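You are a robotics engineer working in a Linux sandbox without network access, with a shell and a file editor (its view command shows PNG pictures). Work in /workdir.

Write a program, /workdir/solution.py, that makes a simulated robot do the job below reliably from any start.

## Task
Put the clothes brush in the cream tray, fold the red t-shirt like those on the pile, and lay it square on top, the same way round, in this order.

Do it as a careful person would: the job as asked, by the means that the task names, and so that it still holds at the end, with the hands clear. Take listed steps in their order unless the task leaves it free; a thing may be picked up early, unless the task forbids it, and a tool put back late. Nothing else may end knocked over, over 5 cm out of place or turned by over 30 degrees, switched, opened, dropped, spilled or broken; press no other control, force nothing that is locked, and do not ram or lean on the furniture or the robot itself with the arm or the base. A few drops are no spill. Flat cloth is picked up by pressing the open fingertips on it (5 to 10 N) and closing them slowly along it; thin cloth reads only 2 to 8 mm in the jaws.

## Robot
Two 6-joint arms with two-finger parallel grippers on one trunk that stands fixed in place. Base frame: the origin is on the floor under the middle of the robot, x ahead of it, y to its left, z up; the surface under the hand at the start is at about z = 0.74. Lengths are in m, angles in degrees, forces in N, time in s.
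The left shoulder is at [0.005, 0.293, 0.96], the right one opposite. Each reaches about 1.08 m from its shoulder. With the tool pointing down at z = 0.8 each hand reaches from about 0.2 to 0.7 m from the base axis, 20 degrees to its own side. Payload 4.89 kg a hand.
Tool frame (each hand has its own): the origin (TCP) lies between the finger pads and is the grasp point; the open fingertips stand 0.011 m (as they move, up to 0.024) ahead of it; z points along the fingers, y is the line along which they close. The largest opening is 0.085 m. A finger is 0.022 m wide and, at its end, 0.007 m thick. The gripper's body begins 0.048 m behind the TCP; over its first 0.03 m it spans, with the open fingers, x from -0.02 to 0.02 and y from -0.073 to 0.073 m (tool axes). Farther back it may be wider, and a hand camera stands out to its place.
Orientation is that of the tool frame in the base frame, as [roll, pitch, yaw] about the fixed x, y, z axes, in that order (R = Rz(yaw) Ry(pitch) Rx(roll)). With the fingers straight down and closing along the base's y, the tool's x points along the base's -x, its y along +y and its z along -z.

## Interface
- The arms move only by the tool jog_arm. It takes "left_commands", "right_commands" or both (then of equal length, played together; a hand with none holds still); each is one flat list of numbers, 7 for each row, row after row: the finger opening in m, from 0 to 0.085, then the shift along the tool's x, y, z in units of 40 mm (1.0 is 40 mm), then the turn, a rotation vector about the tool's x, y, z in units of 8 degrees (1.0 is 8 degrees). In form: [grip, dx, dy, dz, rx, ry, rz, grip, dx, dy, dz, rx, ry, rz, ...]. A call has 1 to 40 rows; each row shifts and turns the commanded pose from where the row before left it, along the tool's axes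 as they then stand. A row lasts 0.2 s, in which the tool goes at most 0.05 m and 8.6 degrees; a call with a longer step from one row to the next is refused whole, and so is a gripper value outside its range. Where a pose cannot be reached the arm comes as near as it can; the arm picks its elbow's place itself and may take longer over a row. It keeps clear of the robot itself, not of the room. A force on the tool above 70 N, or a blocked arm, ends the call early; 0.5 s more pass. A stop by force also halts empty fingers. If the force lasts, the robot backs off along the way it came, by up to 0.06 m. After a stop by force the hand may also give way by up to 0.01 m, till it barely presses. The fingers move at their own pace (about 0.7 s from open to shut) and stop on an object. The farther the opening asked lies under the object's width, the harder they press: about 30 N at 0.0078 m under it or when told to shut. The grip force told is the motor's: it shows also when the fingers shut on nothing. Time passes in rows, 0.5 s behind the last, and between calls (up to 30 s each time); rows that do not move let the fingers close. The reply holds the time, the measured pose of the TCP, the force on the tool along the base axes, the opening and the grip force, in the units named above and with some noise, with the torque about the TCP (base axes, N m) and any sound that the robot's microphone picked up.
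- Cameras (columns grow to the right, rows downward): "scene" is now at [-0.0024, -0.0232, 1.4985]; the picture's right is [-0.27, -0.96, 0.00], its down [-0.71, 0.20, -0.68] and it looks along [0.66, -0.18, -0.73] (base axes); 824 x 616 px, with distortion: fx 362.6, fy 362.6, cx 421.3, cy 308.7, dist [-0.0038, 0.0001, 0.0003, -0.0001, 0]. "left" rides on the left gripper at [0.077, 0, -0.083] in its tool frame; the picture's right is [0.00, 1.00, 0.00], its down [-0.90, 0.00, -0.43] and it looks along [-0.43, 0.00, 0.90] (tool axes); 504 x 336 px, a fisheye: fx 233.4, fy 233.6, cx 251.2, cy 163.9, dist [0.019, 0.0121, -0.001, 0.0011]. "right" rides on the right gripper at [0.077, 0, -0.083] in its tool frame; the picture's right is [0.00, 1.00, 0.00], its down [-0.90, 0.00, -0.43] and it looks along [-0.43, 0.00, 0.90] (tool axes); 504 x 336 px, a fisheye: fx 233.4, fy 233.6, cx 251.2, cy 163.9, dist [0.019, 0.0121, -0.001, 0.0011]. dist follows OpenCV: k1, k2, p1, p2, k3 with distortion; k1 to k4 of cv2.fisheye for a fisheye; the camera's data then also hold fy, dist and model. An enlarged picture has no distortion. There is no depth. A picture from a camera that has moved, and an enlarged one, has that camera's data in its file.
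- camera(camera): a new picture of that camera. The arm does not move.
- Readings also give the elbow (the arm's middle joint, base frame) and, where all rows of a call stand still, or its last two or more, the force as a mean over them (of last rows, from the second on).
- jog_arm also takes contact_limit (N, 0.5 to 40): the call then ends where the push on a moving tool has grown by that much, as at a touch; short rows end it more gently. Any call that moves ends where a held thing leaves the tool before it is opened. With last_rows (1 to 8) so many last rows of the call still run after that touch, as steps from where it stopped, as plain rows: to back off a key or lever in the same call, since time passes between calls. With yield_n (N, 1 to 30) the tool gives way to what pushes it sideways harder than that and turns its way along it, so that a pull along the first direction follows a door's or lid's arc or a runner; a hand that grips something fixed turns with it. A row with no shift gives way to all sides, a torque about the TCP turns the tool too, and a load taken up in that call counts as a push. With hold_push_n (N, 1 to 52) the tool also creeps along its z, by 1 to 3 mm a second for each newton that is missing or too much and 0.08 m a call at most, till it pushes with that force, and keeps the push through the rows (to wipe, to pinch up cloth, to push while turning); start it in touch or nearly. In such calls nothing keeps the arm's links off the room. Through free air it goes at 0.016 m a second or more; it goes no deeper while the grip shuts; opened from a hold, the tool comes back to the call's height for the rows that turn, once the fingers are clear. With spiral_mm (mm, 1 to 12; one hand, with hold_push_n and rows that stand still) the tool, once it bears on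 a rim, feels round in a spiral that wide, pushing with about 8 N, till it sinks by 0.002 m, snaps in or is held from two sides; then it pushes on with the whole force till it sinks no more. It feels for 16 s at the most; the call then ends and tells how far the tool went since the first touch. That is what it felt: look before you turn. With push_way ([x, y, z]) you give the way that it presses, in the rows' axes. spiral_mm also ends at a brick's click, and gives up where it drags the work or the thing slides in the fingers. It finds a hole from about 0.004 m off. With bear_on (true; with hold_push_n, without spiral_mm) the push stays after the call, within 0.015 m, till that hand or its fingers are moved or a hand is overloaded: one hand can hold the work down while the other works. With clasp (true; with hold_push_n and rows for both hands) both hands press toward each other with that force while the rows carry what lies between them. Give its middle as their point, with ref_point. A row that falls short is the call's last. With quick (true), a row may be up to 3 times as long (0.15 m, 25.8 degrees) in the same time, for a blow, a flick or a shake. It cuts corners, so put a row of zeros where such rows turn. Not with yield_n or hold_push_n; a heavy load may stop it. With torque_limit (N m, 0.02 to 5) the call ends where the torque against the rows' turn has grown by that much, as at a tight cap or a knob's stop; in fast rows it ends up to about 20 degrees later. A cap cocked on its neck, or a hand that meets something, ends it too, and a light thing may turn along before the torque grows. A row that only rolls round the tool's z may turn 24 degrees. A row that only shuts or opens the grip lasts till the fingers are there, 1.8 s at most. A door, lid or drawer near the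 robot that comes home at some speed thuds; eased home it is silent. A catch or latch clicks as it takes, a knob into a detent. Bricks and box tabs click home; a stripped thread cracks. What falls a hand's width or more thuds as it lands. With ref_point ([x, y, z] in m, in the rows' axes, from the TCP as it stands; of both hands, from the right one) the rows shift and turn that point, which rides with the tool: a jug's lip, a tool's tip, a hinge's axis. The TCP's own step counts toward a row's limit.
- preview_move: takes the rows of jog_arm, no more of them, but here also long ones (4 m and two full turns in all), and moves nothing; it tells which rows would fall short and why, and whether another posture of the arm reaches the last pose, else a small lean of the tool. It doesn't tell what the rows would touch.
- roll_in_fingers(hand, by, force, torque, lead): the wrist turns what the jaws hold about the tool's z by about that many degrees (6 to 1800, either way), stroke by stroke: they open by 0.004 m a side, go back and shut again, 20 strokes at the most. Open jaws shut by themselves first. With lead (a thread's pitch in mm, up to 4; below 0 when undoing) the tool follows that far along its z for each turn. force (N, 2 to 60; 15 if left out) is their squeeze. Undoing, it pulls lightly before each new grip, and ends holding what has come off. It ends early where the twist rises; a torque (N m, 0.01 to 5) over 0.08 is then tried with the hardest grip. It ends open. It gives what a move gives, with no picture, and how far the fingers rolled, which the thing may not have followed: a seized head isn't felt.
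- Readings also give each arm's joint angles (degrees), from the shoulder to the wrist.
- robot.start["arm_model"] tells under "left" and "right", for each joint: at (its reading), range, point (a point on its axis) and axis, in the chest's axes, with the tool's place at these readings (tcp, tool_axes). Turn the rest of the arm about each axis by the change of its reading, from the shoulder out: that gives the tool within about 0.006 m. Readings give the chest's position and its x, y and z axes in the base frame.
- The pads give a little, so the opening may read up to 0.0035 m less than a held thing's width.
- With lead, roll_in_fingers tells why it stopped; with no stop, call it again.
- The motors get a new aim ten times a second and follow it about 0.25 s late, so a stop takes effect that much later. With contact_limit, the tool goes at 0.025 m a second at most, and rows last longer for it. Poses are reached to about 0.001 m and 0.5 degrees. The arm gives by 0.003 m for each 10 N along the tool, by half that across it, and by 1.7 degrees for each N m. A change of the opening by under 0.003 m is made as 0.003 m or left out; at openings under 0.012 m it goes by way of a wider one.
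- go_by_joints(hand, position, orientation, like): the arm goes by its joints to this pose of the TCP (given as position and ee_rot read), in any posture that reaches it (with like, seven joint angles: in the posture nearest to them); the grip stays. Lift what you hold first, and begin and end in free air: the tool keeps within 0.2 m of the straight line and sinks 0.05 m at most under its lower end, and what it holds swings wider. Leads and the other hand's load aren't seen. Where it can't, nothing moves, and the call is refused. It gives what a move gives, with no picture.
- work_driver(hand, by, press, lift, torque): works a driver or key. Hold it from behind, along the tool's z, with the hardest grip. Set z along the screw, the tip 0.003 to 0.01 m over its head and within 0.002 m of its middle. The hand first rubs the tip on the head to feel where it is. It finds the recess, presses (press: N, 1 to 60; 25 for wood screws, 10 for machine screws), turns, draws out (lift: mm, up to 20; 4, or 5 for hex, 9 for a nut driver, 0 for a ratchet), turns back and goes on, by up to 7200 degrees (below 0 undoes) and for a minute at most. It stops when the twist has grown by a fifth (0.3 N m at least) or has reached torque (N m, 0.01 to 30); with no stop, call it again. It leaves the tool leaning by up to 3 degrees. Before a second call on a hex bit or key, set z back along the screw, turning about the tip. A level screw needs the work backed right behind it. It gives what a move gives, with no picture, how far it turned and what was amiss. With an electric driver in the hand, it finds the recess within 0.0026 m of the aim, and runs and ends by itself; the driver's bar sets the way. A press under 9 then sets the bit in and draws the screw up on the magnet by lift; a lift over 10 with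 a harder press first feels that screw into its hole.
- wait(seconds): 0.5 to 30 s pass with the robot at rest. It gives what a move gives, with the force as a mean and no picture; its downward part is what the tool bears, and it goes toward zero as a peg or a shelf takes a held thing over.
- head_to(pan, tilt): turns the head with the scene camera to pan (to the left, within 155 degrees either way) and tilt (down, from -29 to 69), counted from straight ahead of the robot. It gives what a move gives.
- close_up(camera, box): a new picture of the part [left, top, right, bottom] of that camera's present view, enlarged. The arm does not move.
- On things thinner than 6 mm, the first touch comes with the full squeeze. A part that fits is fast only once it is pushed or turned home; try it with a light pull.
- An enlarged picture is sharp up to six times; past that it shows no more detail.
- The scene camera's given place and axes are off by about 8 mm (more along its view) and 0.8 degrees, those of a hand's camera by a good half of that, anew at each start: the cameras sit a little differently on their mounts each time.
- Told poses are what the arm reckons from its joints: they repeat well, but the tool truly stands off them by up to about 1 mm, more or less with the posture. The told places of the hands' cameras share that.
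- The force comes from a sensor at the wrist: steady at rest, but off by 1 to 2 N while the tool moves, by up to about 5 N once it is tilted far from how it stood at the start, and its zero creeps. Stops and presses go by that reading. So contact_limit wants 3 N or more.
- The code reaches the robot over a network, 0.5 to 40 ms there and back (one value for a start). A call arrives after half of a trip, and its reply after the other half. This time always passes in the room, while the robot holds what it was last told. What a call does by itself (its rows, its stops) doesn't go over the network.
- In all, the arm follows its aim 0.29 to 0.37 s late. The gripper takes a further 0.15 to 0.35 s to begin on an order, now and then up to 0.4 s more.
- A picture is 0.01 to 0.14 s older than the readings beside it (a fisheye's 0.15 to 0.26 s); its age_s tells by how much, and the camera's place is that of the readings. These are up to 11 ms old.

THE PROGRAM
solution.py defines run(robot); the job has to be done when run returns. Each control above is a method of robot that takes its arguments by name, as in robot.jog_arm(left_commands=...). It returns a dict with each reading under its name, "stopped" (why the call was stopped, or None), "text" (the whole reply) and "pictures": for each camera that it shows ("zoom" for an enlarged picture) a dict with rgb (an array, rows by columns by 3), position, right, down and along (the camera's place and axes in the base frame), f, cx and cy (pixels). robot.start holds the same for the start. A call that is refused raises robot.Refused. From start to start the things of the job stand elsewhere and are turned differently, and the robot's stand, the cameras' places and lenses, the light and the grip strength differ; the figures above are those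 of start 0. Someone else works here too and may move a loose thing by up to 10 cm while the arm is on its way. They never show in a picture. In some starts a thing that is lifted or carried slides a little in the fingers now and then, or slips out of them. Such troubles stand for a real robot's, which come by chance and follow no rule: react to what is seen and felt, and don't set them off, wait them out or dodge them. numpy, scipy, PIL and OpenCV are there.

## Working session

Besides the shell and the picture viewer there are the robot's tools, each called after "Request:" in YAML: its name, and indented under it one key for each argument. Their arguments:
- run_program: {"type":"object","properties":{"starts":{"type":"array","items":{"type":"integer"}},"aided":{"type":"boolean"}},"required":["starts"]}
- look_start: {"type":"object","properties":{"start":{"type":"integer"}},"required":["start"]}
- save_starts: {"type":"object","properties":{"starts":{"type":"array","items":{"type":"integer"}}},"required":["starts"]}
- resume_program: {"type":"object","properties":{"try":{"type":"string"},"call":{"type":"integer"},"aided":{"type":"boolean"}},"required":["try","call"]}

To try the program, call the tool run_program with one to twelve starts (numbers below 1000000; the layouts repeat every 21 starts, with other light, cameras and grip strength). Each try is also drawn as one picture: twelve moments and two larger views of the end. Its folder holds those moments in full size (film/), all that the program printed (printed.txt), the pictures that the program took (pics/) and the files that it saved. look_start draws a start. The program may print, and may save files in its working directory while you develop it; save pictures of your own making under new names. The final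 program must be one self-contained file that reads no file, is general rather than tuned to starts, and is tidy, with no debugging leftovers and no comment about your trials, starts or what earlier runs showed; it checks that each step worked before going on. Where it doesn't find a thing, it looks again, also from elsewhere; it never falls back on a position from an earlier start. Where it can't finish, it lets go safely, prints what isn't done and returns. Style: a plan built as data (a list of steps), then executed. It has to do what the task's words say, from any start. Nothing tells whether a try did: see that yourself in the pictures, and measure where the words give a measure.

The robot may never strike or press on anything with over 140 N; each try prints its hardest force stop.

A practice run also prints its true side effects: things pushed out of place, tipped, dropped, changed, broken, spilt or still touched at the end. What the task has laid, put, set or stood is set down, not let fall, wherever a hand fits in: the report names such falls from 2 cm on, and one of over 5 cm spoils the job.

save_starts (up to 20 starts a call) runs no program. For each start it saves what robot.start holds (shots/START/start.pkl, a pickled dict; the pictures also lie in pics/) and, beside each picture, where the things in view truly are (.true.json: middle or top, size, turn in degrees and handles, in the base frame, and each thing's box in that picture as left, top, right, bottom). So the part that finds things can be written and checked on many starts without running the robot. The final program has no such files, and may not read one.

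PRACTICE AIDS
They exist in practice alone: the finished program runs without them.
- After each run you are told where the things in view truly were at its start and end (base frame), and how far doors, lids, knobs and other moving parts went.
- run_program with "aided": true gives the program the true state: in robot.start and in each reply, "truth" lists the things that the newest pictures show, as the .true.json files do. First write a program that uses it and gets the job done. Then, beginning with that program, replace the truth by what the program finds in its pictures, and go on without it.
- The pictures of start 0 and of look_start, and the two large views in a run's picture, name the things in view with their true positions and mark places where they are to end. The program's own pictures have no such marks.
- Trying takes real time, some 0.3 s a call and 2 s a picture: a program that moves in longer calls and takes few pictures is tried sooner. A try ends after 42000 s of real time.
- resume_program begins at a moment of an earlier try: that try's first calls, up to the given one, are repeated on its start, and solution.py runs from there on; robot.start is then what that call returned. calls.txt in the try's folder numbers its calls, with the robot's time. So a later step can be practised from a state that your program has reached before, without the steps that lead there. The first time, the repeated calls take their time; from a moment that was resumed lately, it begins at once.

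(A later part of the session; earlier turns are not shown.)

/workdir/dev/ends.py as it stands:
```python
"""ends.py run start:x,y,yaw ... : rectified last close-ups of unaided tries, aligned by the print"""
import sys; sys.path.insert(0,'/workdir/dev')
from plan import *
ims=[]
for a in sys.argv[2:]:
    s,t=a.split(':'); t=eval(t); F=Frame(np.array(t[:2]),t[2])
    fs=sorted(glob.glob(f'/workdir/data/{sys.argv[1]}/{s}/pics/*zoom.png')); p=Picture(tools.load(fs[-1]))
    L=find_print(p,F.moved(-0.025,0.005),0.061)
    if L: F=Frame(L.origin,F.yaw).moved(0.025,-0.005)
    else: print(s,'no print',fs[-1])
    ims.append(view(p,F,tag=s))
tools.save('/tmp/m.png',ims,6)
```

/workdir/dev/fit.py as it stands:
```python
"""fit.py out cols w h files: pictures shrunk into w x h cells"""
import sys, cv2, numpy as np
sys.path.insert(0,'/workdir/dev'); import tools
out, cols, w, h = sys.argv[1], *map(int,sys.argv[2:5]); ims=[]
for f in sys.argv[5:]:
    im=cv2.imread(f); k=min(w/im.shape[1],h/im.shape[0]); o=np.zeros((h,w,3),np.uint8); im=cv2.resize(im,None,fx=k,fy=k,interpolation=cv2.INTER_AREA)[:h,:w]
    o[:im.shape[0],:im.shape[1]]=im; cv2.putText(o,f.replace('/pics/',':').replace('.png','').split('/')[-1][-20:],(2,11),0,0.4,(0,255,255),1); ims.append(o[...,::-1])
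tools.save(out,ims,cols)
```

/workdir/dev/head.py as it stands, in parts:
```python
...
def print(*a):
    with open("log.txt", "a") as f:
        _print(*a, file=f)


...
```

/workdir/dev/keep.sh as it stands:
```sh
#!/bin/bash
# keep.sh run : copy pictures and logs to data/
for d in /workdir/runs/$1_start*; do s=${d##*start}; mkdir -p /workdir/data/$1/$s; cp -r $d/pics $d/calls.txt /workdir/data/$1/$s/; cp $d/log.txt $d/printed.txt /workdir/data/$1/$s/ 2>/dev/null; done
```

View /tmp/m.png

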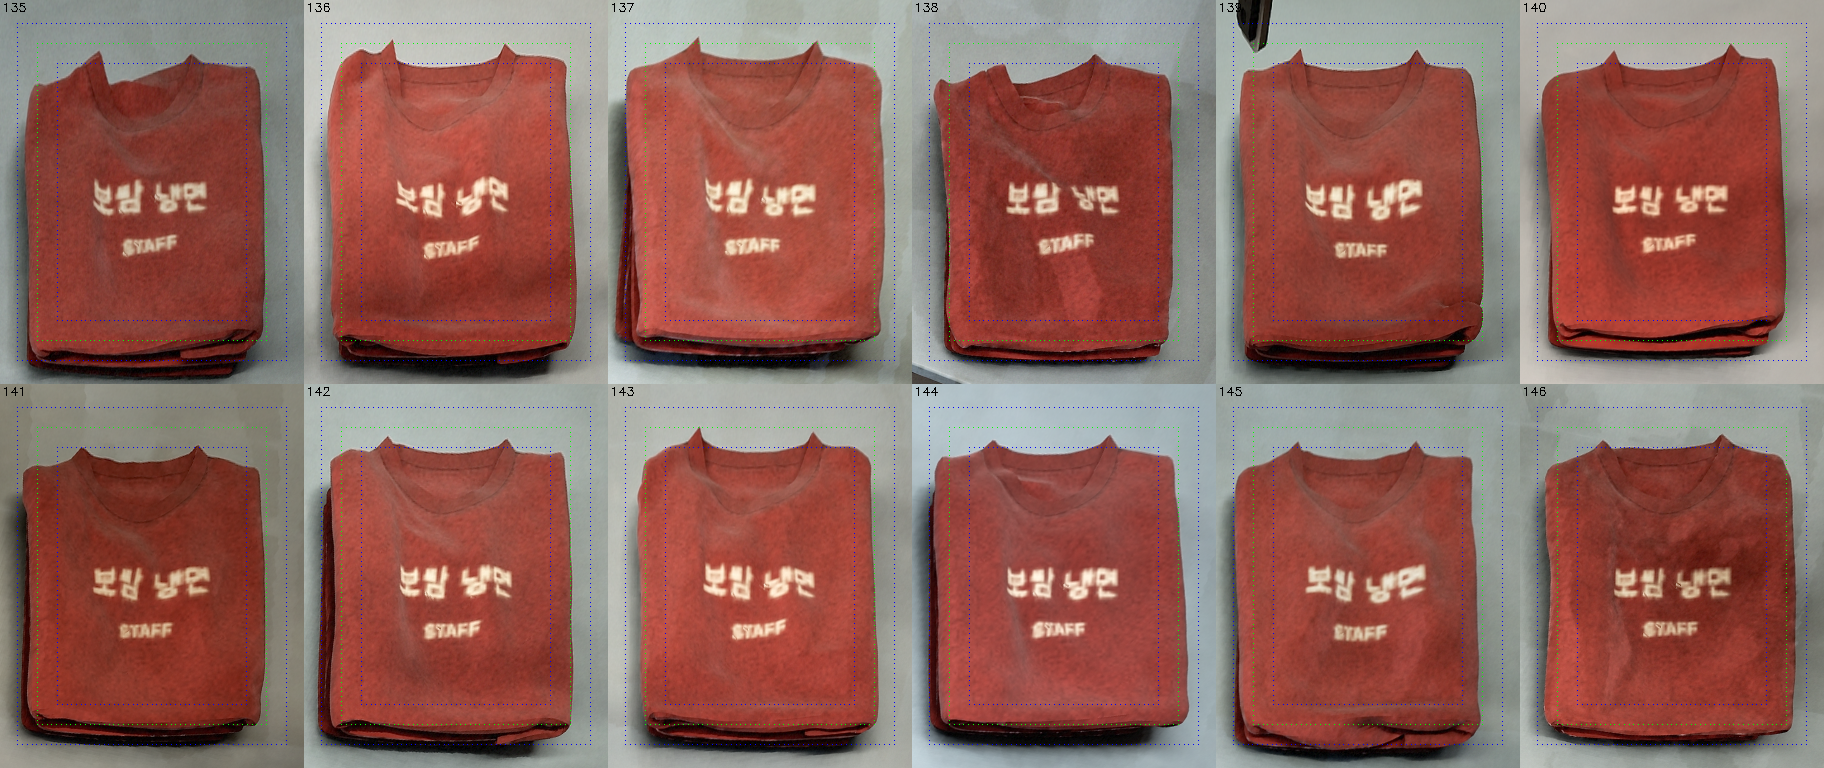

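```bash
cd /workdir && for s in $(seq 135 146); do echo "$s hand pics: $(ls data/043/$s/pics | grep -E '_(left|right).png' | head -6 | tr '\n' ' ')"; done; head -5 data/043/138/calls.txt | cut -c1-200; cat dev/fl.sh; grep -il "left the tool" data/043/*/calls.txt; python3 dev/fit.py /tmp/m.png 3 620 470 runs/043_start138/film/11* runs/043_start144/film/11* runs/043_start135/film/11* runs/043_start137/film/11* runs/043_start140/film/11* runs/043_start145/film/11*
```

```text
135 hand pics: 000_left.png 000_right.png 030_right.png 050_left.png 078_left.png 096_right.png 
136 hand pics: 000_left.png 000_right.png 028_right.png 048_left.png 082_left.png 099_right.png 
137 hand pics: 000_left.png 000_right.png 028_right.png 046_left.png 081_left.png 099_right.png 
138 hand pics: 000_left.png 000_right.png 031_left.png 056_left.png 098_left.png 114_right.png 
139 hand pics: 000_left.png 000_right.png 029_right.png 065_left.png 083_right.png 
140 hand pics: 000_left.png 000_right.png 044_right.png 069_right.png 113_left.png 129_right.png 
141 hand pics: 000_left.png 000_right.png 030_right.png 081_left.png 098_right.png 115_left.png 
142 hand pics: 000_left.png 000_right.png 030_right.png 077_left.png 096_right.png 112_left.png 
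143 hand pics: 000_left.png 000_right.png 030_left.png 066_left.png 084_right.png 
144 hand pics: 000_left.png 000_right.png 028_right.png 045_left.png 072_left.png 091_right.png 
145 hand pics: 000_left.png 000_right.png 038_right.png 100_left.png 116_right.png 133_left.png 
146 hand pics: 000_left.png 000_right.png 030_left.png 066_left.png 083_right.png 
1 0.0 s camera
2 1.6 s head_to
3 1.6 s camera
4 4.6 s jog_arm
5 4.6 s close_up
r=$1; shift; for s in "$@"; do f=/workdir/data/$r/$s/log.txt; echo -n "$s: "; sed -n '/== open_out/,$p' $f | grep "^hang\|   lifted\|^taut\|Could\|^==\|^length\|^check " | sed -E "s/ t [0-9].*//; s/   lifted //; s/'left': /L/; s/'right': /R/; s/, [0-9.]+\)/)/g; s/[{}()]//g; s/ T .*//; s/^(length [0-9.]+).*/\1/; s/([LR])0\.00/\1/g; s/== (.)[a-z]*_?(.).*/\U\1\2/; s/Could not.*/FAIL/; s/hang 0/h/; s/taut 0/w/; s/overhang 0/o/; s/pleats 0/p/" | tr '\n' ' '; echo; grep -A1 "^end" $f | grep truth | sed -E 's/.*(\[[^]]*\])\] 0\.[0-9]+ (0\.[0-9]+)/     neck \1 top \2/; s/, /,/g; s/\b0\././g'; done
```

View /tmp/m.png

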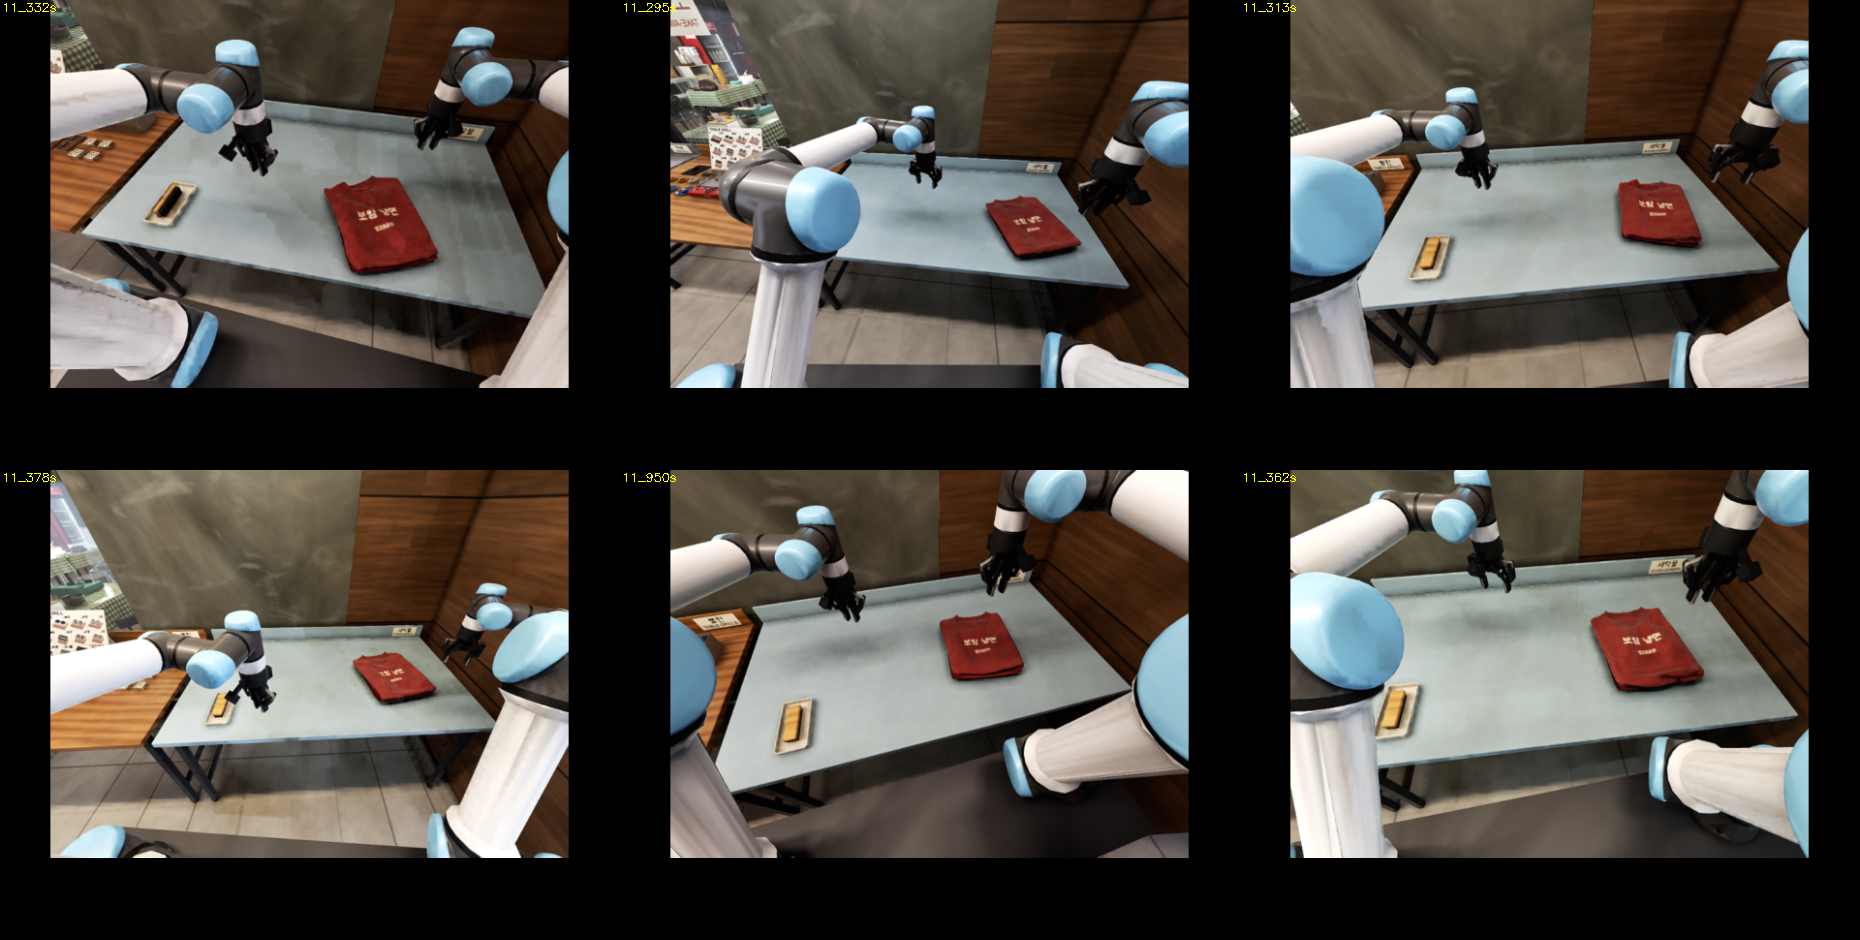

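```bash
cd /workdir && for s in 135 136 137 138 140 144; do echo $s $(ls data/043/$s/pics | grep png | awk -F_ '$1>25 && $1<90' | sed 's/.png//; s/_zoom/z/; s/_scene/s/' | tr '\n' ' '); done; d=data/043; python3 dev/fit.py /tmp/m.png 4 470 320 $d/138/pics/031_left.png $d/138/pics/056_left.png $d/144/pics/028_right.png $d/144/pics/045_left.png $d/140/pics/044_right.png $d/140/pics/069_right.png $d/135/pics/030_right.png $d/135/pics/050_left.png $d/136/pics/028_right.png $d/136/pics/048_left.png $d/137/pics/028_right.png $d/137/pics/046_left.png; cat src/s3_find.py | sed -n '/^def find_brush/,/^def find_fin/p'
```

```text
135 028z 030_right 043z 045z 047z 050_left 056z 063z 065z 067z 068z 069z 076s 078_left 081z
136 026z 028_right 041z 044z 046z 048_left 055z 061z 062z 064z 065z 071z 072z 080s 082_left 085z
137 026z 028_right 040z 041z 043z 046_left 052z 058z 059z 062z 063z 068z 071z 079s 081_left 084z
138 028s 029z 031_left 041s 042z 045s 046z 049s 050z 053s 054z 056_left 063z 070s 071z 073z 075s 076z 077z 082z 086s 087z
140 028s 029z 032s 033z 035z 037s 038z 041s 042z 044_right 056s 057z 060s 061z 063s 064z 066s 067z 069_right 077z 085s 086z 088z
144 028_right 036z 039z 040z 041z 045_left 051z 058z 059z 061z 062z 063z 070s 072_left 075z 089s
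def find_brush(picture, table, top, near=None):
    """The brush by its wooden back at the height top; if it has rolled over, by the wood and the dark bristles beside it."""
    shown, size = on_table(picture, table), np.add(BRUSH[:2], 0.004)
    r, g, b = picture.channels
    wood = np.clip((g - b - 0.5 * (r - g) - 0.17) / 0.25, 0, 1) * (r > np.log(50)) * shown
    upright = find_box(picture, wood, top - 0.005, size, table, near, 0.55)
    if upright is not None:
        return upright
    by_wood = ndimage.distance_transform_edt(~ndimage.binary_opening(wood > 0.7)) < picture.span(0.03, table.origin if near is None else near)
    bristles = by_wood & shown & ~picture.red & (picture.channels.max(0) < np.log(60))
    return find_box(picture, np.maximum(wood, bristles), top - 0.008, size, table, near, 0.38)


def find_fingertip(picture, pose):
```

View /tmp/m.png

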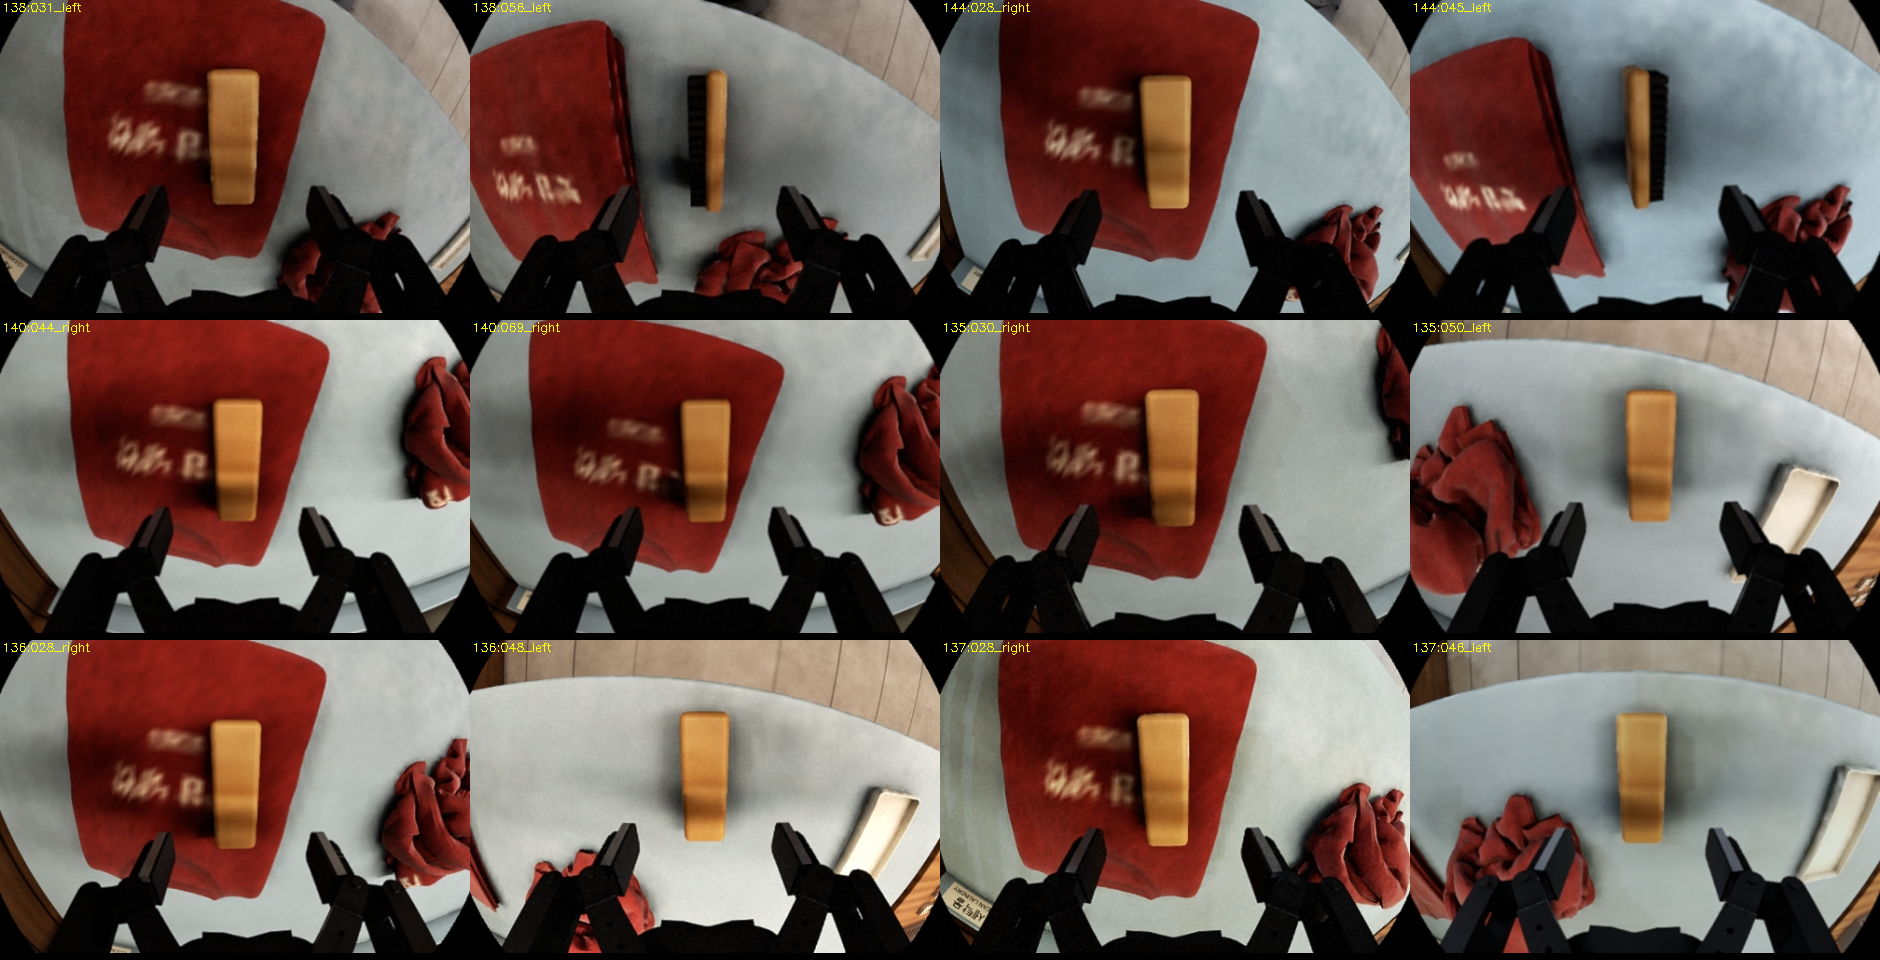

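```bash
cd /workdir; for s in 140 141; do echo $s $(ls data/043/$s/pics | grep png | awk -F_ '$1>70' | grep -v scene | sed 's/.png//; s/_zoom/z/; s/_left/L/; s/_right/R/' | tr '\n' ' '); done; cat src/s4_shirt.py
```

```text
140 077z 086z 088z 093z 094z 099z 104z 113L 116z 129R 131z 147L 149z 162R 164z 182z 196z 201z 203z 215L 217z 229R 231z 243L 245z 257R 259z 276z 281z 285z 290z 292z 302L 304z 318R 320z 333L 335z 348R 350z 367z 378z 389z 395z 397z 407L 409z 420R 422z 437z 448z 461z 463z 465z 469z 470z 496z 497z
141 071z 081L 084z 098R 101z 115L 117z 132R 134z 151z 164z 170z 171z 181L 183z 195R 197z 209L 211z 224R 226z 242z 254z 259z 261z 271L 273z 286R 288z 301L 303z 318z 329z 334z 336z 348L 350z 361R 363z 374L 376z 387R 389z 404z 415z 426z 428z 430z 434z 436z 462z 464z 469z


# ---------------------------------------------------------------- measuring the shirt

def hang_length(picture, top, pile):
    """How far the cloth hangs down below this point; None if the picture doesn't show it."""
    side = np.append(unit(angle_of(top - picture.position) + 90), 0)
    across, down = np.meshgrid(np.arange(-0.2, 0.2, 0.004), np.arange(0, top[2] - TABLE_Z + 0.04, 0.004))
    cloth = largest_blob(picture.sample(picture.red & ~picture.cover([pile]), top + across[..., None] * side - down[..., None] * UP) > 0.5)
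    return down[cloth].max() if cloth.sum() > 200 else None


def inside_edge(shirt, xy, inset):
    """The nearest place so far inside the outline, and the heading into the cloth there."""
    places = shirt.patch.xy[abs(shirt.depths - inset) < 0.002]
    if not len(places):
        raise Setback("the shirt is not where it was laid")
    spot = places[np.argmin(norm(places - xy))]
    ring = unit(np.arange(0, 360, 20))
    return spot, angle_of(shirt.depth(spot + 0.025 * ring) @ ring)


def find_tip(shirt, root, allowed=None):
    """Where to pinch the end of the cloth that lies farthest from the root, and the heading into the cloth."""
    points = shirt.points if allowed is None else shirt.points[allowed]
    if len(points) < 50:
        raise Setback("the shirt's end is not seen on the table")
    tip = points[np.argmax(norm(points - root))]
    heading = angle_of(shirt.points[norm(shirt.points - tip) < 0.05].mean(0) - tip)
    return tip + 0.028 * unit(heading), heading


class Doubled(NamedTuple):
    """The shirt doubled along a line between two points of its edge, in that line's frame, and how well that fits what is seen."""
    misfit: float
    shift: float
    hem_hand: str
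    sleeves: np.ndarray
    across: np.ndarray
    flaps: np.ndarray


def match_doubled(shirt, line, width):
    """A shirt that hung between two hands lies doubled behind their line, so its outline tells which points they held."""
    across = np.linspace(-0.45, 0.45, 28) * width
    seen = shirt.extent(line.world([(0, s) for s in across]), -line.ahead)
    outline = subdivided(SHIRT, 0.012)
    inward = [0.38, 0] - outline[::2]
    holds = outline[::2] + 0.025 * inward / norm(inward)[:, None]

    def doubled(left, right):
        fold, scale = Frame((left + right) / 2, angle_of(left - right) - 90), [1, width / norm(left - right)]
        depth, along = (fold.local(outline) * scale).T
        flaps = np.where(abs(along - across[:, None]) < 0.009, depth, 0)
        error = seen - abs(flaps).max(1)
        shift = np.median(error)
        misfit = abs(error - shift).mean() + 0.15 * abs(shift) + 0.1 * abs(norm(left - right) - width)
        return Doubled(misfit, shift, "left" if left[0] < right[0] else "right", fold.local(SLEEVE_SPOTS) * scale, across, flaps)

    pairs = holds[np.argwhere(abs(norm(holds[:, None] - holds) + 0.03 - np.clip(width, 0.4, 0.78)) < 0.07)]
    return min((doubled(*pair) for pair in pairs), key=lambda match: match.misfit)


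def find_sleeves(shirt, line, width, doubled):
    """Where each hand is to pinch a sleeve of the doubled shirt."""
    print("   fit %.3f shift %.3f" % doubled[:2], doubled.hem_hand, doubled.sleeves.round(3).tolist())  # DEV
    if doubled.misfit > 0.05 or abs(doubled.shift) > 0.16:
        raise Setback("the shirt does not lie open enough to tell its sleeves")
    found = {}
    for hand, (depth, along) in zip(HANDS, doubled.sleeves[np.argsort(-doubled.sleeves[:, 1])]):
        other_flap = np.interp(along, doubled.across, (-np.sign(depth) * doubled.flaps).max(1))
        if abs(along) < width / 2 - 0.13 and abs(depth) < other_flap + 0.02:
            raise Setback("a sleeve lies under other cloth")
        found[hand] = inside_edge(shirt, line.world([-abs(depth) - doubled.shift, along]), 0.022)
    return found


def square_up(shirt, frame, stations):
    """The frame at the middle of the cloth's near edge, and the cloth's reach to either side at these distances from it."""
    across = np.linspace(-0.18, 0.18, 19)
    for _ in range(4):
        sides = np.array([shirt.extent(frame.world([(s, 0) for s in stations]), SIDE[h] * frame.left, 0.45) for h in HANDS])
        frame = frame.moved(0, np.median(sides[0] - sides[1]) / 2)
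        edge = 0.2 - shirt.extent(frame.world([(0.2, s) for s in across]), -frame.ahead, 0.4)
        slope, offset = siegelslopes(edge, across)
        frame = frame.moved(offset, 0, -np.degrees(np.arctan(slope)))
    print("   squared", frame, "edge", (edge - offset - slope * across)[::2], "sides", sides.tolist())  # DEV
    if abs(edge - offset - slope * across).mean() > 0.012:
        raise Setback("the shirt's near edge is not straight")
    return frame, sides


def follow(shirt, frame, outline):
    """The frame near the given one that lays this piece of outline on the cloth's edge."""
    def misfit(move):
        return shirt.depth(frame.moved(*move).world(outline))

    rough = min(((0, left, 0) for left in np.arange(-0.1, 0.15, 0.01)), key=lambda move: abs(misfit(move)).mean())
    fit = least_squares(misfit, rough, loss="soft_l1", f_scale=0.003, x_scale=[0.01, 0.01, 3])
    print("   follow", fit.x, "%.4f" % abs(fit.fun).mean())  # DEV
    if abs(fit.fun).mean() > 0.008:
        raise Setback("the shirt no longer lies as it was laid")
    return frame.moved(*fit.x)


def find_letters(picture, shirt, height=0.005):
    """The places at which the pale lettering shows on the cloth."""
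    green = picture.sample(picture.channels[1], above(shirt.patch.xy, height))
    inside = shirt.depths > 0.03
    return shirt.patch.xy[inside & (green > np.median(green[shirt.mask]) + 0.9)] if inside.any() else np.zeros((0, 2))


def pleated_area(picture, chest, height):
    """How much of the folded shirt's top round the lettering shows a pleat's dark line or the edge of its sheen."""
    cell = 0.00125
    ahead, left = np.meshgrid(np.arange(-0.13, 0.09, cell), np.arange(-0.13, 0.1, cell), indexing="ij")
    red, green = (picture.sample(channel, above(chest.world(np.stack([ahead, left], -1)), height)) for channel in picture.channels[:2])
    letters = (green > np.median(green) + 0.8) & (abs(ahead) < 0.08) & (abs(left) < 0.1)
    plain = ndimage.distance_transform_edt(~letters) * cell > 0.015
    light, sheen = (ndimage.gaussian_filter(image, (1, 3)) for image in ((red + green) / 2, green - red))
    lines = (ndimage.grey_closing(light, (9, 1)) - light > 0.2) | (abs(ndimage.gaussian_filter(sheen, 1, order=(1, 0))) > 0.06)
    return (lines & plain).sum() * cell ** 2
```

```bash
cd /workdir && a=data/043/140/pics; b=data/043/141/pics; python3 dev/fit.py /tmp/m.png 4 470 270 $a/182_zoom.png $a/196_zoom.png $a/276_zoom.png $a/367_zoom.png $a/378_zoom.png $a/389_zoom.png $a/437_zoom.png $a/448_zoom.png $b/151_zoom.png $b/164_zoom.png $b/242_zoom.png $b/254_zoom.png $b/318_zoom.png $b/329_zoom.png $b/404_zoom.png $b/415_zoom.png
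```

```text
(no output)
```

View /tmp/m.png

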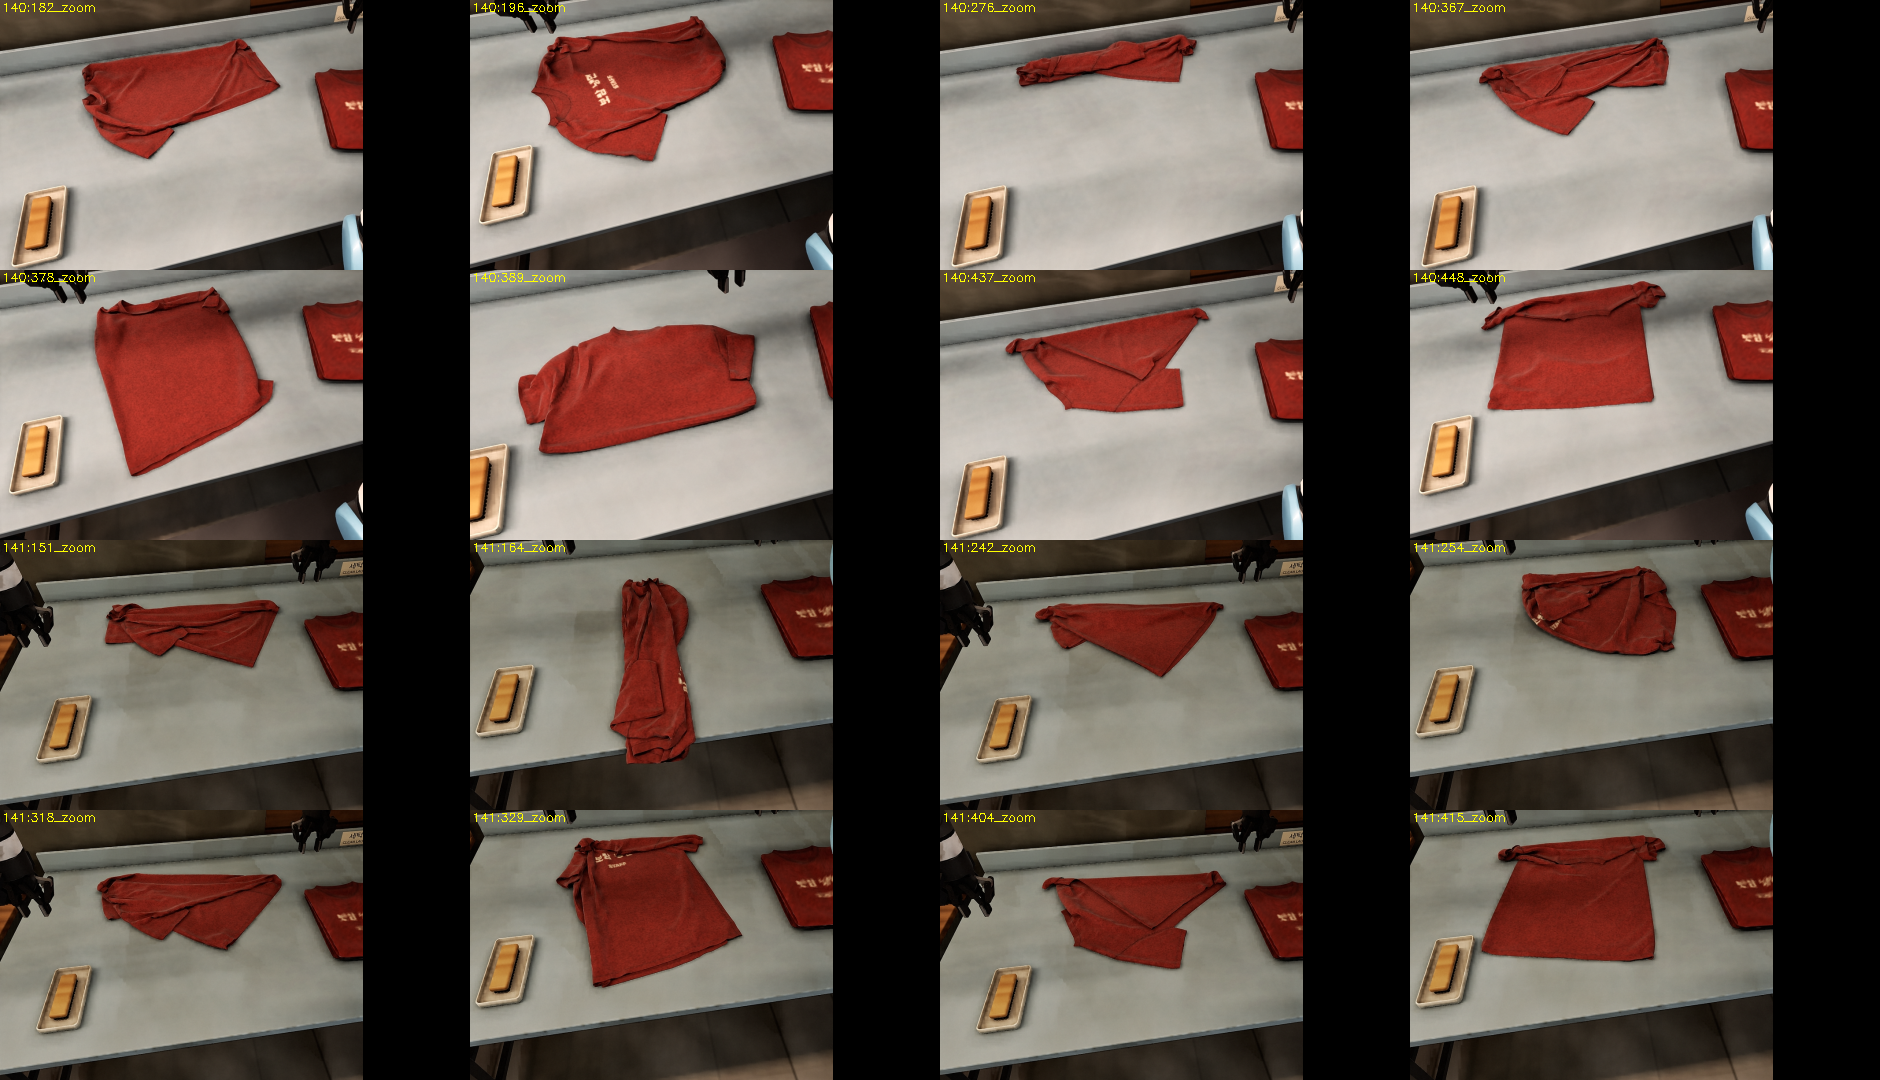

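```bash
cd /workdir && cmp solution.py data/solution_043.py && echo same
```

```text
same
```

Request:
run_program:
  starts: [148,149,150,151,152,153,155,189,238]
  aided: false

```text
start 148: the program ran to its end; ended at 301 s after 154 calls; force stops 0; side effects: none; picture: runs/044_start148/film.png
truly, at the start (base frame, m): clothes brush middle [0.723, -0.331, 0.794], turned -80.0 degrees; staff tray top [0.69, 0.476, 0.744], turned -93.0 degrees; red t-shirt middle [0.809, 0.129, 0.781], its own corners (two of the hem, then the upper outer ends) [[0.68, 0.189, 0.742], [0.812, 0.147, 0.741], [0.714, 0.063, 0.743], [0.75, 0.215, 0.741]], the middle of its top edge [0.948, 0.102, 0.749], 13% lying open; folded red t-shirt middle [0.763, -0.399, 0.769], turned -91.0 degrees; cream tray middle [0.69, 0.476, 0.751], turned -93.0 degrees; folded red t-shirt middle [0.78, -0.406, 0.749], turned -94.0 degrees
truly, at the end (base frame, m): clothes brush middle [0.696, 0.48, 0.759], turned -93.0 degrees; staff tray top [0.69, 0.476, 0.744], turned -93.0 degrees; red t-shirt middle [0.74, -0.389, 0.79], its own corners (two of the hem, then the upper outer ends) [[0.862, -0.319, 0.791], [0.852, -0.421, 0.782], [0.798, -0.341, 0.784], [0.79, -0.349, 0.786]], the middle of its top edge [0.935, -0.391, 0.781], 31% lying open; folded red t-shirt middle [0.759, -0.394, 0.769], turned -91.0 degrees; folded red t-shirt middle [0.775, -0.395, 0.749], turned -93.0 degrees
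The brush is in the tray, and the shirt lies folded on the pile.

start 149: the program ran to its end; ended at 271 s after 133 calls; force stops 0; side effects: none; picture: runs/044_start149/film.png
truly, at the start (base frame, m): clothes brush middle [0.623, -0.282, 0.794], turned -85.0 degrees; staff tray top [0.577, 0.545, 0.744], turned -97.0 degrees; red t-shirt middle [0.687, 0.154, 0.781], its own corners (two of the hem, then the upper outer ends) [[0.569, 0.235, 0.742], [0.692, 0.172, 0.741], [0.582, 0.105, 0.743], [0.643, 0.25, 0.741]], the middle of its top edge [0.818, 0.104, 0.749], 13% lying open; cream tray middle [0.577, 0.545, 0.751], turned -97.0 degrees; folded red t-shirt middle [0.656, -0.353, 0.769], turned -96.0 degrees; folded red t-shirt middle [0.673, -0.362, 0.749], turned -99.0 degrees
truly, at the end (base frame, m): clothes brush middle [0.586, 0.549, 0.759], turned -97.0 degrees; staff tray top [0.577, 0.545, 0.744], turned -97.0 degrees; red t-shirt middle [0.635, -0.341, 0.79], its own corners (two of the hem, then the upper outer ends) [[0.775, -0.3, 0.782], [0.746, -0.397, 0.781], [0.689, -0.305, 0.78], [0.694, -0.338, 0.784]], the middle of its top edge [0.828, -0.365, 0.781], 31% lying open; folded red t-shirt middle [0.656, -0.353, 0.769], turned -96.0 degrees; folded red t-shirt middle [0.672, -0.362, 0.749], turned -99.0 degrees
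The brush is in the tray, and the shirt lies folded on the pile.

start 150: the program ran to its end; ended at 317 s after 163 calls; force stops 0; side effects: none; picture: runs/044_start150/film.png
truly, at the start (base frame, m): clothes brush middle [0.614, -0.428, 0.794], turned -87.0 degrees; staff tray top [0.578, 0.265, 0.744], turned -92.0 degrees; red t-shirt middle [0.72, -0.159, 0.781], its own corners (two of the hem, then the upper outer ends) [[0.579, -0.14, 0.742], [0.717, -0.141, 0.741], [0.649, -0.25, 0.743], [0.638, -0.094, 0.741]], the middle of its top edge [0.86, -0.144, 0.749], 13% lying open; cream tray middle [0.578, 0.265, 0.751], turned -92.0 degrees; folded red t-shirt middle [0.646, -0.5, 0.769], turned -98.0 degrees
truly, at the end (base frame, m): clothes brush middle [0.582, 0.268, 0.759], turned -91.0 degrees; staff tray top [0.578, 0.265, 0.744], turned -92.0 degrees; red t-shirt middle [0.632, -0.484, 0.79], its own corners (two of the hem, then the upper outer ends) [[0.769, -0.418, 0.781], [0.74, -0.498, 0.782], [0.693, -0.423, 0.78], [0.692, -0.482, 0.784]], the middle of its top edge [0.83, -0.505, 0.78], 31% lying open; cream tray middle [0.578, 0.265, 0.751], turned -92.0 degrees
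The brush is in the tray, and the shirt lies folded on the pile.

start 151: the program ran to its end; ended at 536 s after 239 calls; force stops 0; side effects: none; picture: runs/044_start151/film.png
truly, at the start (base frame, m): clothes brush middle [0.79, -0.489, 0.794], turned -80.0 degrees; staff tray top [0.624, 0.334, 0.744], turned -85.0 degrees; red t-shirt middle [0.784, -0.1, 0.781], its own corners (two of the hem, then the upper outer ends) [[0.641, -0.106, 0.742], [0.777, -0.082, 0.741], [0.73, -0.202, 0.743], [0.691, -0.05, 0.741]], the middle of its top edge [0.919, -0.06, 0.749], 13% lying open; cream tray middle [0.624, 0.334, 0.751], turned -85.0 degrees
truly, at the end (base frame, m): clothes brush middle [0.631, 0.336, 0.759], turned -85.0 degrees; staff tray top [0.624, 0.334, 0.744], turned -85.0 degrees; red t-shirt middle [0.794, -0.543, 0.789], its own corners (two of the hem, then the upper outer ends) [[0.938, -0.47, 0.785], [0.896, -0.576, 0.784], [0.843, -0.497, 0.78], [0.861, -0.528, 0.784]], the middle of its top edge [0.99, -0.538, 0.781], 32% lying open; cream tray middle [0.624, 0.334, 0.751], turned -85.0 degrees
Could not get the halved shirt straight and face up: the halved shirt is askew, or not as long as those on the pile.
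The brush is in the tray, and the shirt lies folded on the pile.

start 152: the program ran to its end; ended at 298 s after 148 calls; force stops 0; side effects: none; picture: runs/044_start152/film.png
truly, at the start (base frame, m): clothes brush middle [0.608, -0.27, 0.794], turned -90.0 degrees; staff tray top [0.552, 0.564, 0.744], turned -91.0 degrees; red t-shirt middle [0.681, 0.138, 0.781], its own corners (two of the hem, then the upper outer ends) [[0.538, 0.15, 0.742], [0.677, 0.156, 0.741], [0.614, 0.044, 0.743], [0.595, 0.2, 0.741]], the middle of its top edge [0.819, 0.161, 0.749], 13% lying open; cream tray middle [0.552, 0.564, 0.751], turned -91.0 degrees; folded red t-shirt middle [0.635, -0.343, 0.769], turned -101.0 degrees; folded red t-shirt middle [0.649, -0.353, 0.749], turned -104.0 degrees
truly, at the end (base frame, m): clothes brush middle [0.555, 0.569, 0.759], turned -91.0 degrees; staff tray top [0.552, 0.564, 0.744], turned -91.0 degrees; red t-shirt middle [0.621, -0.337, 0.79], its own corners (two of the hem, then the upper outer ends) [[0.773, -0.296, 0.783], [0.73, -0.393, 0.783], [0.693, -0.305, 0.78], [0.675, -0.341, 0.785]], the middle of its top edge [0.809, -0.369, 0.781], 31% lying open; folded red t-shirt middle [0.635, -0.343, 0.769], turned -101.0 degrees; folded red t-shirt middle [0.649, -0.353, 0.749], turned -104.0 degrees
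The brush is in the tray, and the shirt lies folded on the pile.

start 153: the program ran to its end; ended at 315 s after 158 calls; force stops 0; side effects: none; picture: runs/044_start153/film.png
truly, at the start (base frame, m): clothes brush middle [0.698, -0.329, 0.794], turned -87.0 degrees; staff tray top [0.748, 0.369, 0.744], turned -96.0 degrees; red t-shirt middle [0.818, 0.013, 0.781], its own corners (two of the hem, then the upper outer ends) [[0.721, 0.118, 0.742], [0.827, 0.029, 0.741], [0.705, -0.012, 0.743], [0.796, 0.116, 0.741]], the middle of its top edge [0.936, -0.064, 0.749], 13% lying open; cream tray middle [0.748, 0.369, 0.751], turned -96.0 degrees; folded red t-shirt middle [0.728, -0.401, 0.769], turned -98.0 degrees; folded red t-shirt middle [0.744, -0.414, 0.749], turned -101.0 degrees
truly, at the end (base frame, m): clothes brush middle [0.757, 0.372, 0.759], turned -96.0 degrees; staff tray top [0.748, 0.369, 0.744], turned -96.0 degrees; red t-shirt middle [0.707, -0.388, 0.79], its own corners (two of the hem, then the upper outer ends) [[0.852, -0.329, 0.789], [0.813, -0.429, 0.781], [0.756, -0.347, 0.78], [0.778, -0.381, 0.785]], the middle of its top edge [0.901, -0.41, 0.781], 32% lying open; cream tray middle [0.748, 0.369, 0.751], turned -96.0 degrees; folded red t-shirt middle [0.731, -0.396, 0.769], turned -95.0 degrees
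The brush is in the tray, and the shirt lies folded on the pile.

start 155: the program ran to its end; ended at 394 s after 201 calls; force stops 0; side effects: none; picture: runs/044_start155/film.png
truly, at the start (base frame, m): clothes brush middle [0.658, -0.372, 0.794], turned -76.0 degrees; staff tray top [0.553, 0.391, 0.744], turned -86.0 degrees; red t-shirt middle [0.704, 0.03, 0.781], its own corners (two of the hem, then the upper outer ends) [[0.578, 0.097, 0.742], [0.707, 0.048, 0.741], [0.606, -0.031, 0.743], [0.649, 0.12, 0.741]], the middle of its top edge [0.841, -0.003, 0.749], 13% lying open; cream tray middle [0.553, 0.391, 0.751], turned -86.0 degrees; folded red t-shirt middle [0.702, -0.436, 0.769], turned -87.0 degrees; folded red t-shirt middle [0.72, -0.444, 0.749], turned -89.0 degrees
truly, at the end (base frame, m): clothes brush middle [0.562, 0.393, 0.759], turned -86.0 degrees; staff tray top [0.553, 0.391, 0.744], turned -86.0 degrees; red t-shirt middle [0.678, -0.429, 0.791], its own corners (two of the hem, then the upper outer ends) [[0.807, -0.343, 0.784], [0.719, -0.472, 0.799], [0.734, -0.369, 0.78], [0.754, -0.389, 0.783]], the middle of its top edge [0.877, -0.392, 0.781], 31% lying open; folded red t-shirt middle [0.702, -0.43, 0.769], turned -82.0 degrees; folded red t-shirt middle [0.717, -0.421, 0.749], turned -84.0 degrees
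The brush is in the tray, and the shirt lies folded on the pile.

start 189: the program ran to its end; ended at 340 s after 162 calls; force stops 0; side effects: none; picture: runs/044_start189/film.png
truly, at the start (base frame, m): clothes brush middle [0.693, -0.649, 0.794], turned -73.0 degrees; staff tray top [0.581, 0.167, 0.744], turned -88.0 degrees; red t-shirt middle [0.716, -0.3, 0.781], its own corners (two of the hem, then the upper outer ends) [[0.573, -0.295, 0.742], [0.711, -0.283, 0.741], [0.653, -0.398, 0.743], [0.628, -0.243, 0.741]], the middle of its top edge [0.853, -0.272, 0.749], 13% lying open; cream tray middle [0.581, 0.167, 0.751], turned -88.0 degrees
truly, at the end (base frame, m): clothes brush middle [0.585, 0.17, 0.759], turned -88.0 degrees; staff tray top [0.581, 0.167, 0.744], turned -88.0 degrees; red t-shirt middle [0.714, -0.703, 0.791], its own corners (two of the hem, then the upper outer ends) [[0.839, -0.625, 0.781], [0.82, -0.713, 0.786], [0.757, -0.637, 0.78], [0.785, -0.67, 0.783]], the middle of its top edge [0.91, -0.671, 0.781], 31% lying open; cream tray middle [0.581, 0.167, 0.751], turned -88.0 degrees
The brush is in the tray, and the shirt lies folded on the pile.

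start 238: the program ran to its end; ended at 759 s after 333 calls; force stops 0; side effects: none; picture: runs/044_start238/film.png
truly, at the start (base frame, m): clothes brush middle [0.319, -0.737, 0.794], turned -124.0 degrees; staff tray top [0.831, -0.143, 0.744], turned -132.0 degrees; red t-shirt middle [0.698, -0.491, 0.781], its own corners (two of the hem, then the upper outer ends) [[0.639, -0.361, 0.742], [0.712, -0.479, 0.741], [0.583, -0.48, 0.743], [0.71, -0.387, 0.741]], the middle of its top edge [0.786, -0.601, 0.749], 13% lying open; folded red t-shirt middle [0.3, -0.812, 0.769], turned -135.0 degrees; folded red t-shirt middle [0.304, -0.833, 0.749], turned -138.0 degrees
truly, at the end (base frame, m): clothes brush middle [0.829, -0.135, 0.759], turned -131.0 degrees; staff tray top [0.831, -0.143, 0.744], turned -132.0 degrees; red t-shirt middle [0.291, -0.802, 0.79], its own corners (two of the hem, then the upper outer ends) [[0.429, -0.838, 0.783], [0.352, -0.918, 0.782], [0.358, -0.801, 0.78], [0.349, -0.827, 0.787]], the middle of its top edge [0.43, -0.934, 0.781], 31% lying open; cream tray middle [0.831, -0.143, 0.751], turned -132.0 degrees
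Could not get the shirt square on the pile: the folded shirt is not smooth.
The brush is in the tray, and the shirt lies folded on the pile.
```

```bash
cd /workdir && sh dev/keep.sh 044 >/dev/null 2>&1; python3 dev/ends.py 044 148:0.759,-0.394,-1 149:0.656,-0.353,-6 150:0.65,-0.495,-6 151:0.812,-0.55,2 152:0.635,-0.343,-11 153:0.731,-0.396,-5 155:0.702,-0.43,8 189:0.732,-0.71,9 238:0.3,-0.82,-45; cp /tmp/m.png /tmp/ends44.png
python3 - <<'E'
import numpy as np
D={148:((.74,-.389),(.935,-.391),(.759,-.394),-91),149:((.635,-.341),(.828,-.365),(.656,-.353),-96),152:((.621,-.337),(.809,-.369),(.635,-.343),-101),153:((.707,-.388),(.901,-.41),(.731,-.396),-95),155:((.678,-.429),(.877,-.392),(.702,-.43),-82)}
for s,(m,c,p,y) in D.items():
    a=np.radians(y+90); R=np.array([[np.cos(a),np.sin(a)],[-np.sin(a),np.cos(a)]])
    print(s,'middle',(R@np.subtract(m,p)).round(3),'collar',(R@np.subtract(c,p)).round(3))
E
f=""; for s in 148 149 150 151 152 153 155 189 238; do l=$(ls data/044/$s/pics | grep -E '_(left|right).png' | sed -n 3,6p | tr '\n' ' '); echo "$s: $l"; f="$f data/044/$s/pics/$(echo $l | cut -d' ' -f2)"; done; for s in 139 141 142 143 145 146; do f="$f data/043/$s/pics/$(ls data/043/$s/pics | grep -E '_(left|right).png' | sed -n 4p)"; done; python3 dev/fit.py /tmp/h.png 5 370 250 $f
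```

```text
148 middle [-0.019  0.005] collar [0.176 0.006]
149 middle [-0.022  0.01 ] collar [0.172 0.006]
152 middle [-0.015  0.003] collar [0.176 0.008]
153 middle [-0.025  0.006] collar [0.171 0.001]
155 middle [-0.024  0.004] collar [0.179 0.013]
148: 028_right.png 048_left.png 076_left.png 094_right.png 
149: 029_left.png 057_left.png 076_right.png 
150: 039_right.png 081_left.png 098_right.png 
151: 027_right.png 056_left.png 073_right.png 090_left.png 
152: 030_left.png 058_left.png 077_right.png 093_left.png 
153: 030_right.png 049_left.png 081_left.png 099_right.png 
155: 028_right.png 046_right.png 094_left.png 110_right.png 
189: 038_right.png 082_left.png 100_right.png 
238: 042_right.png 085_left.png 101_right.png 117_left.png 
```

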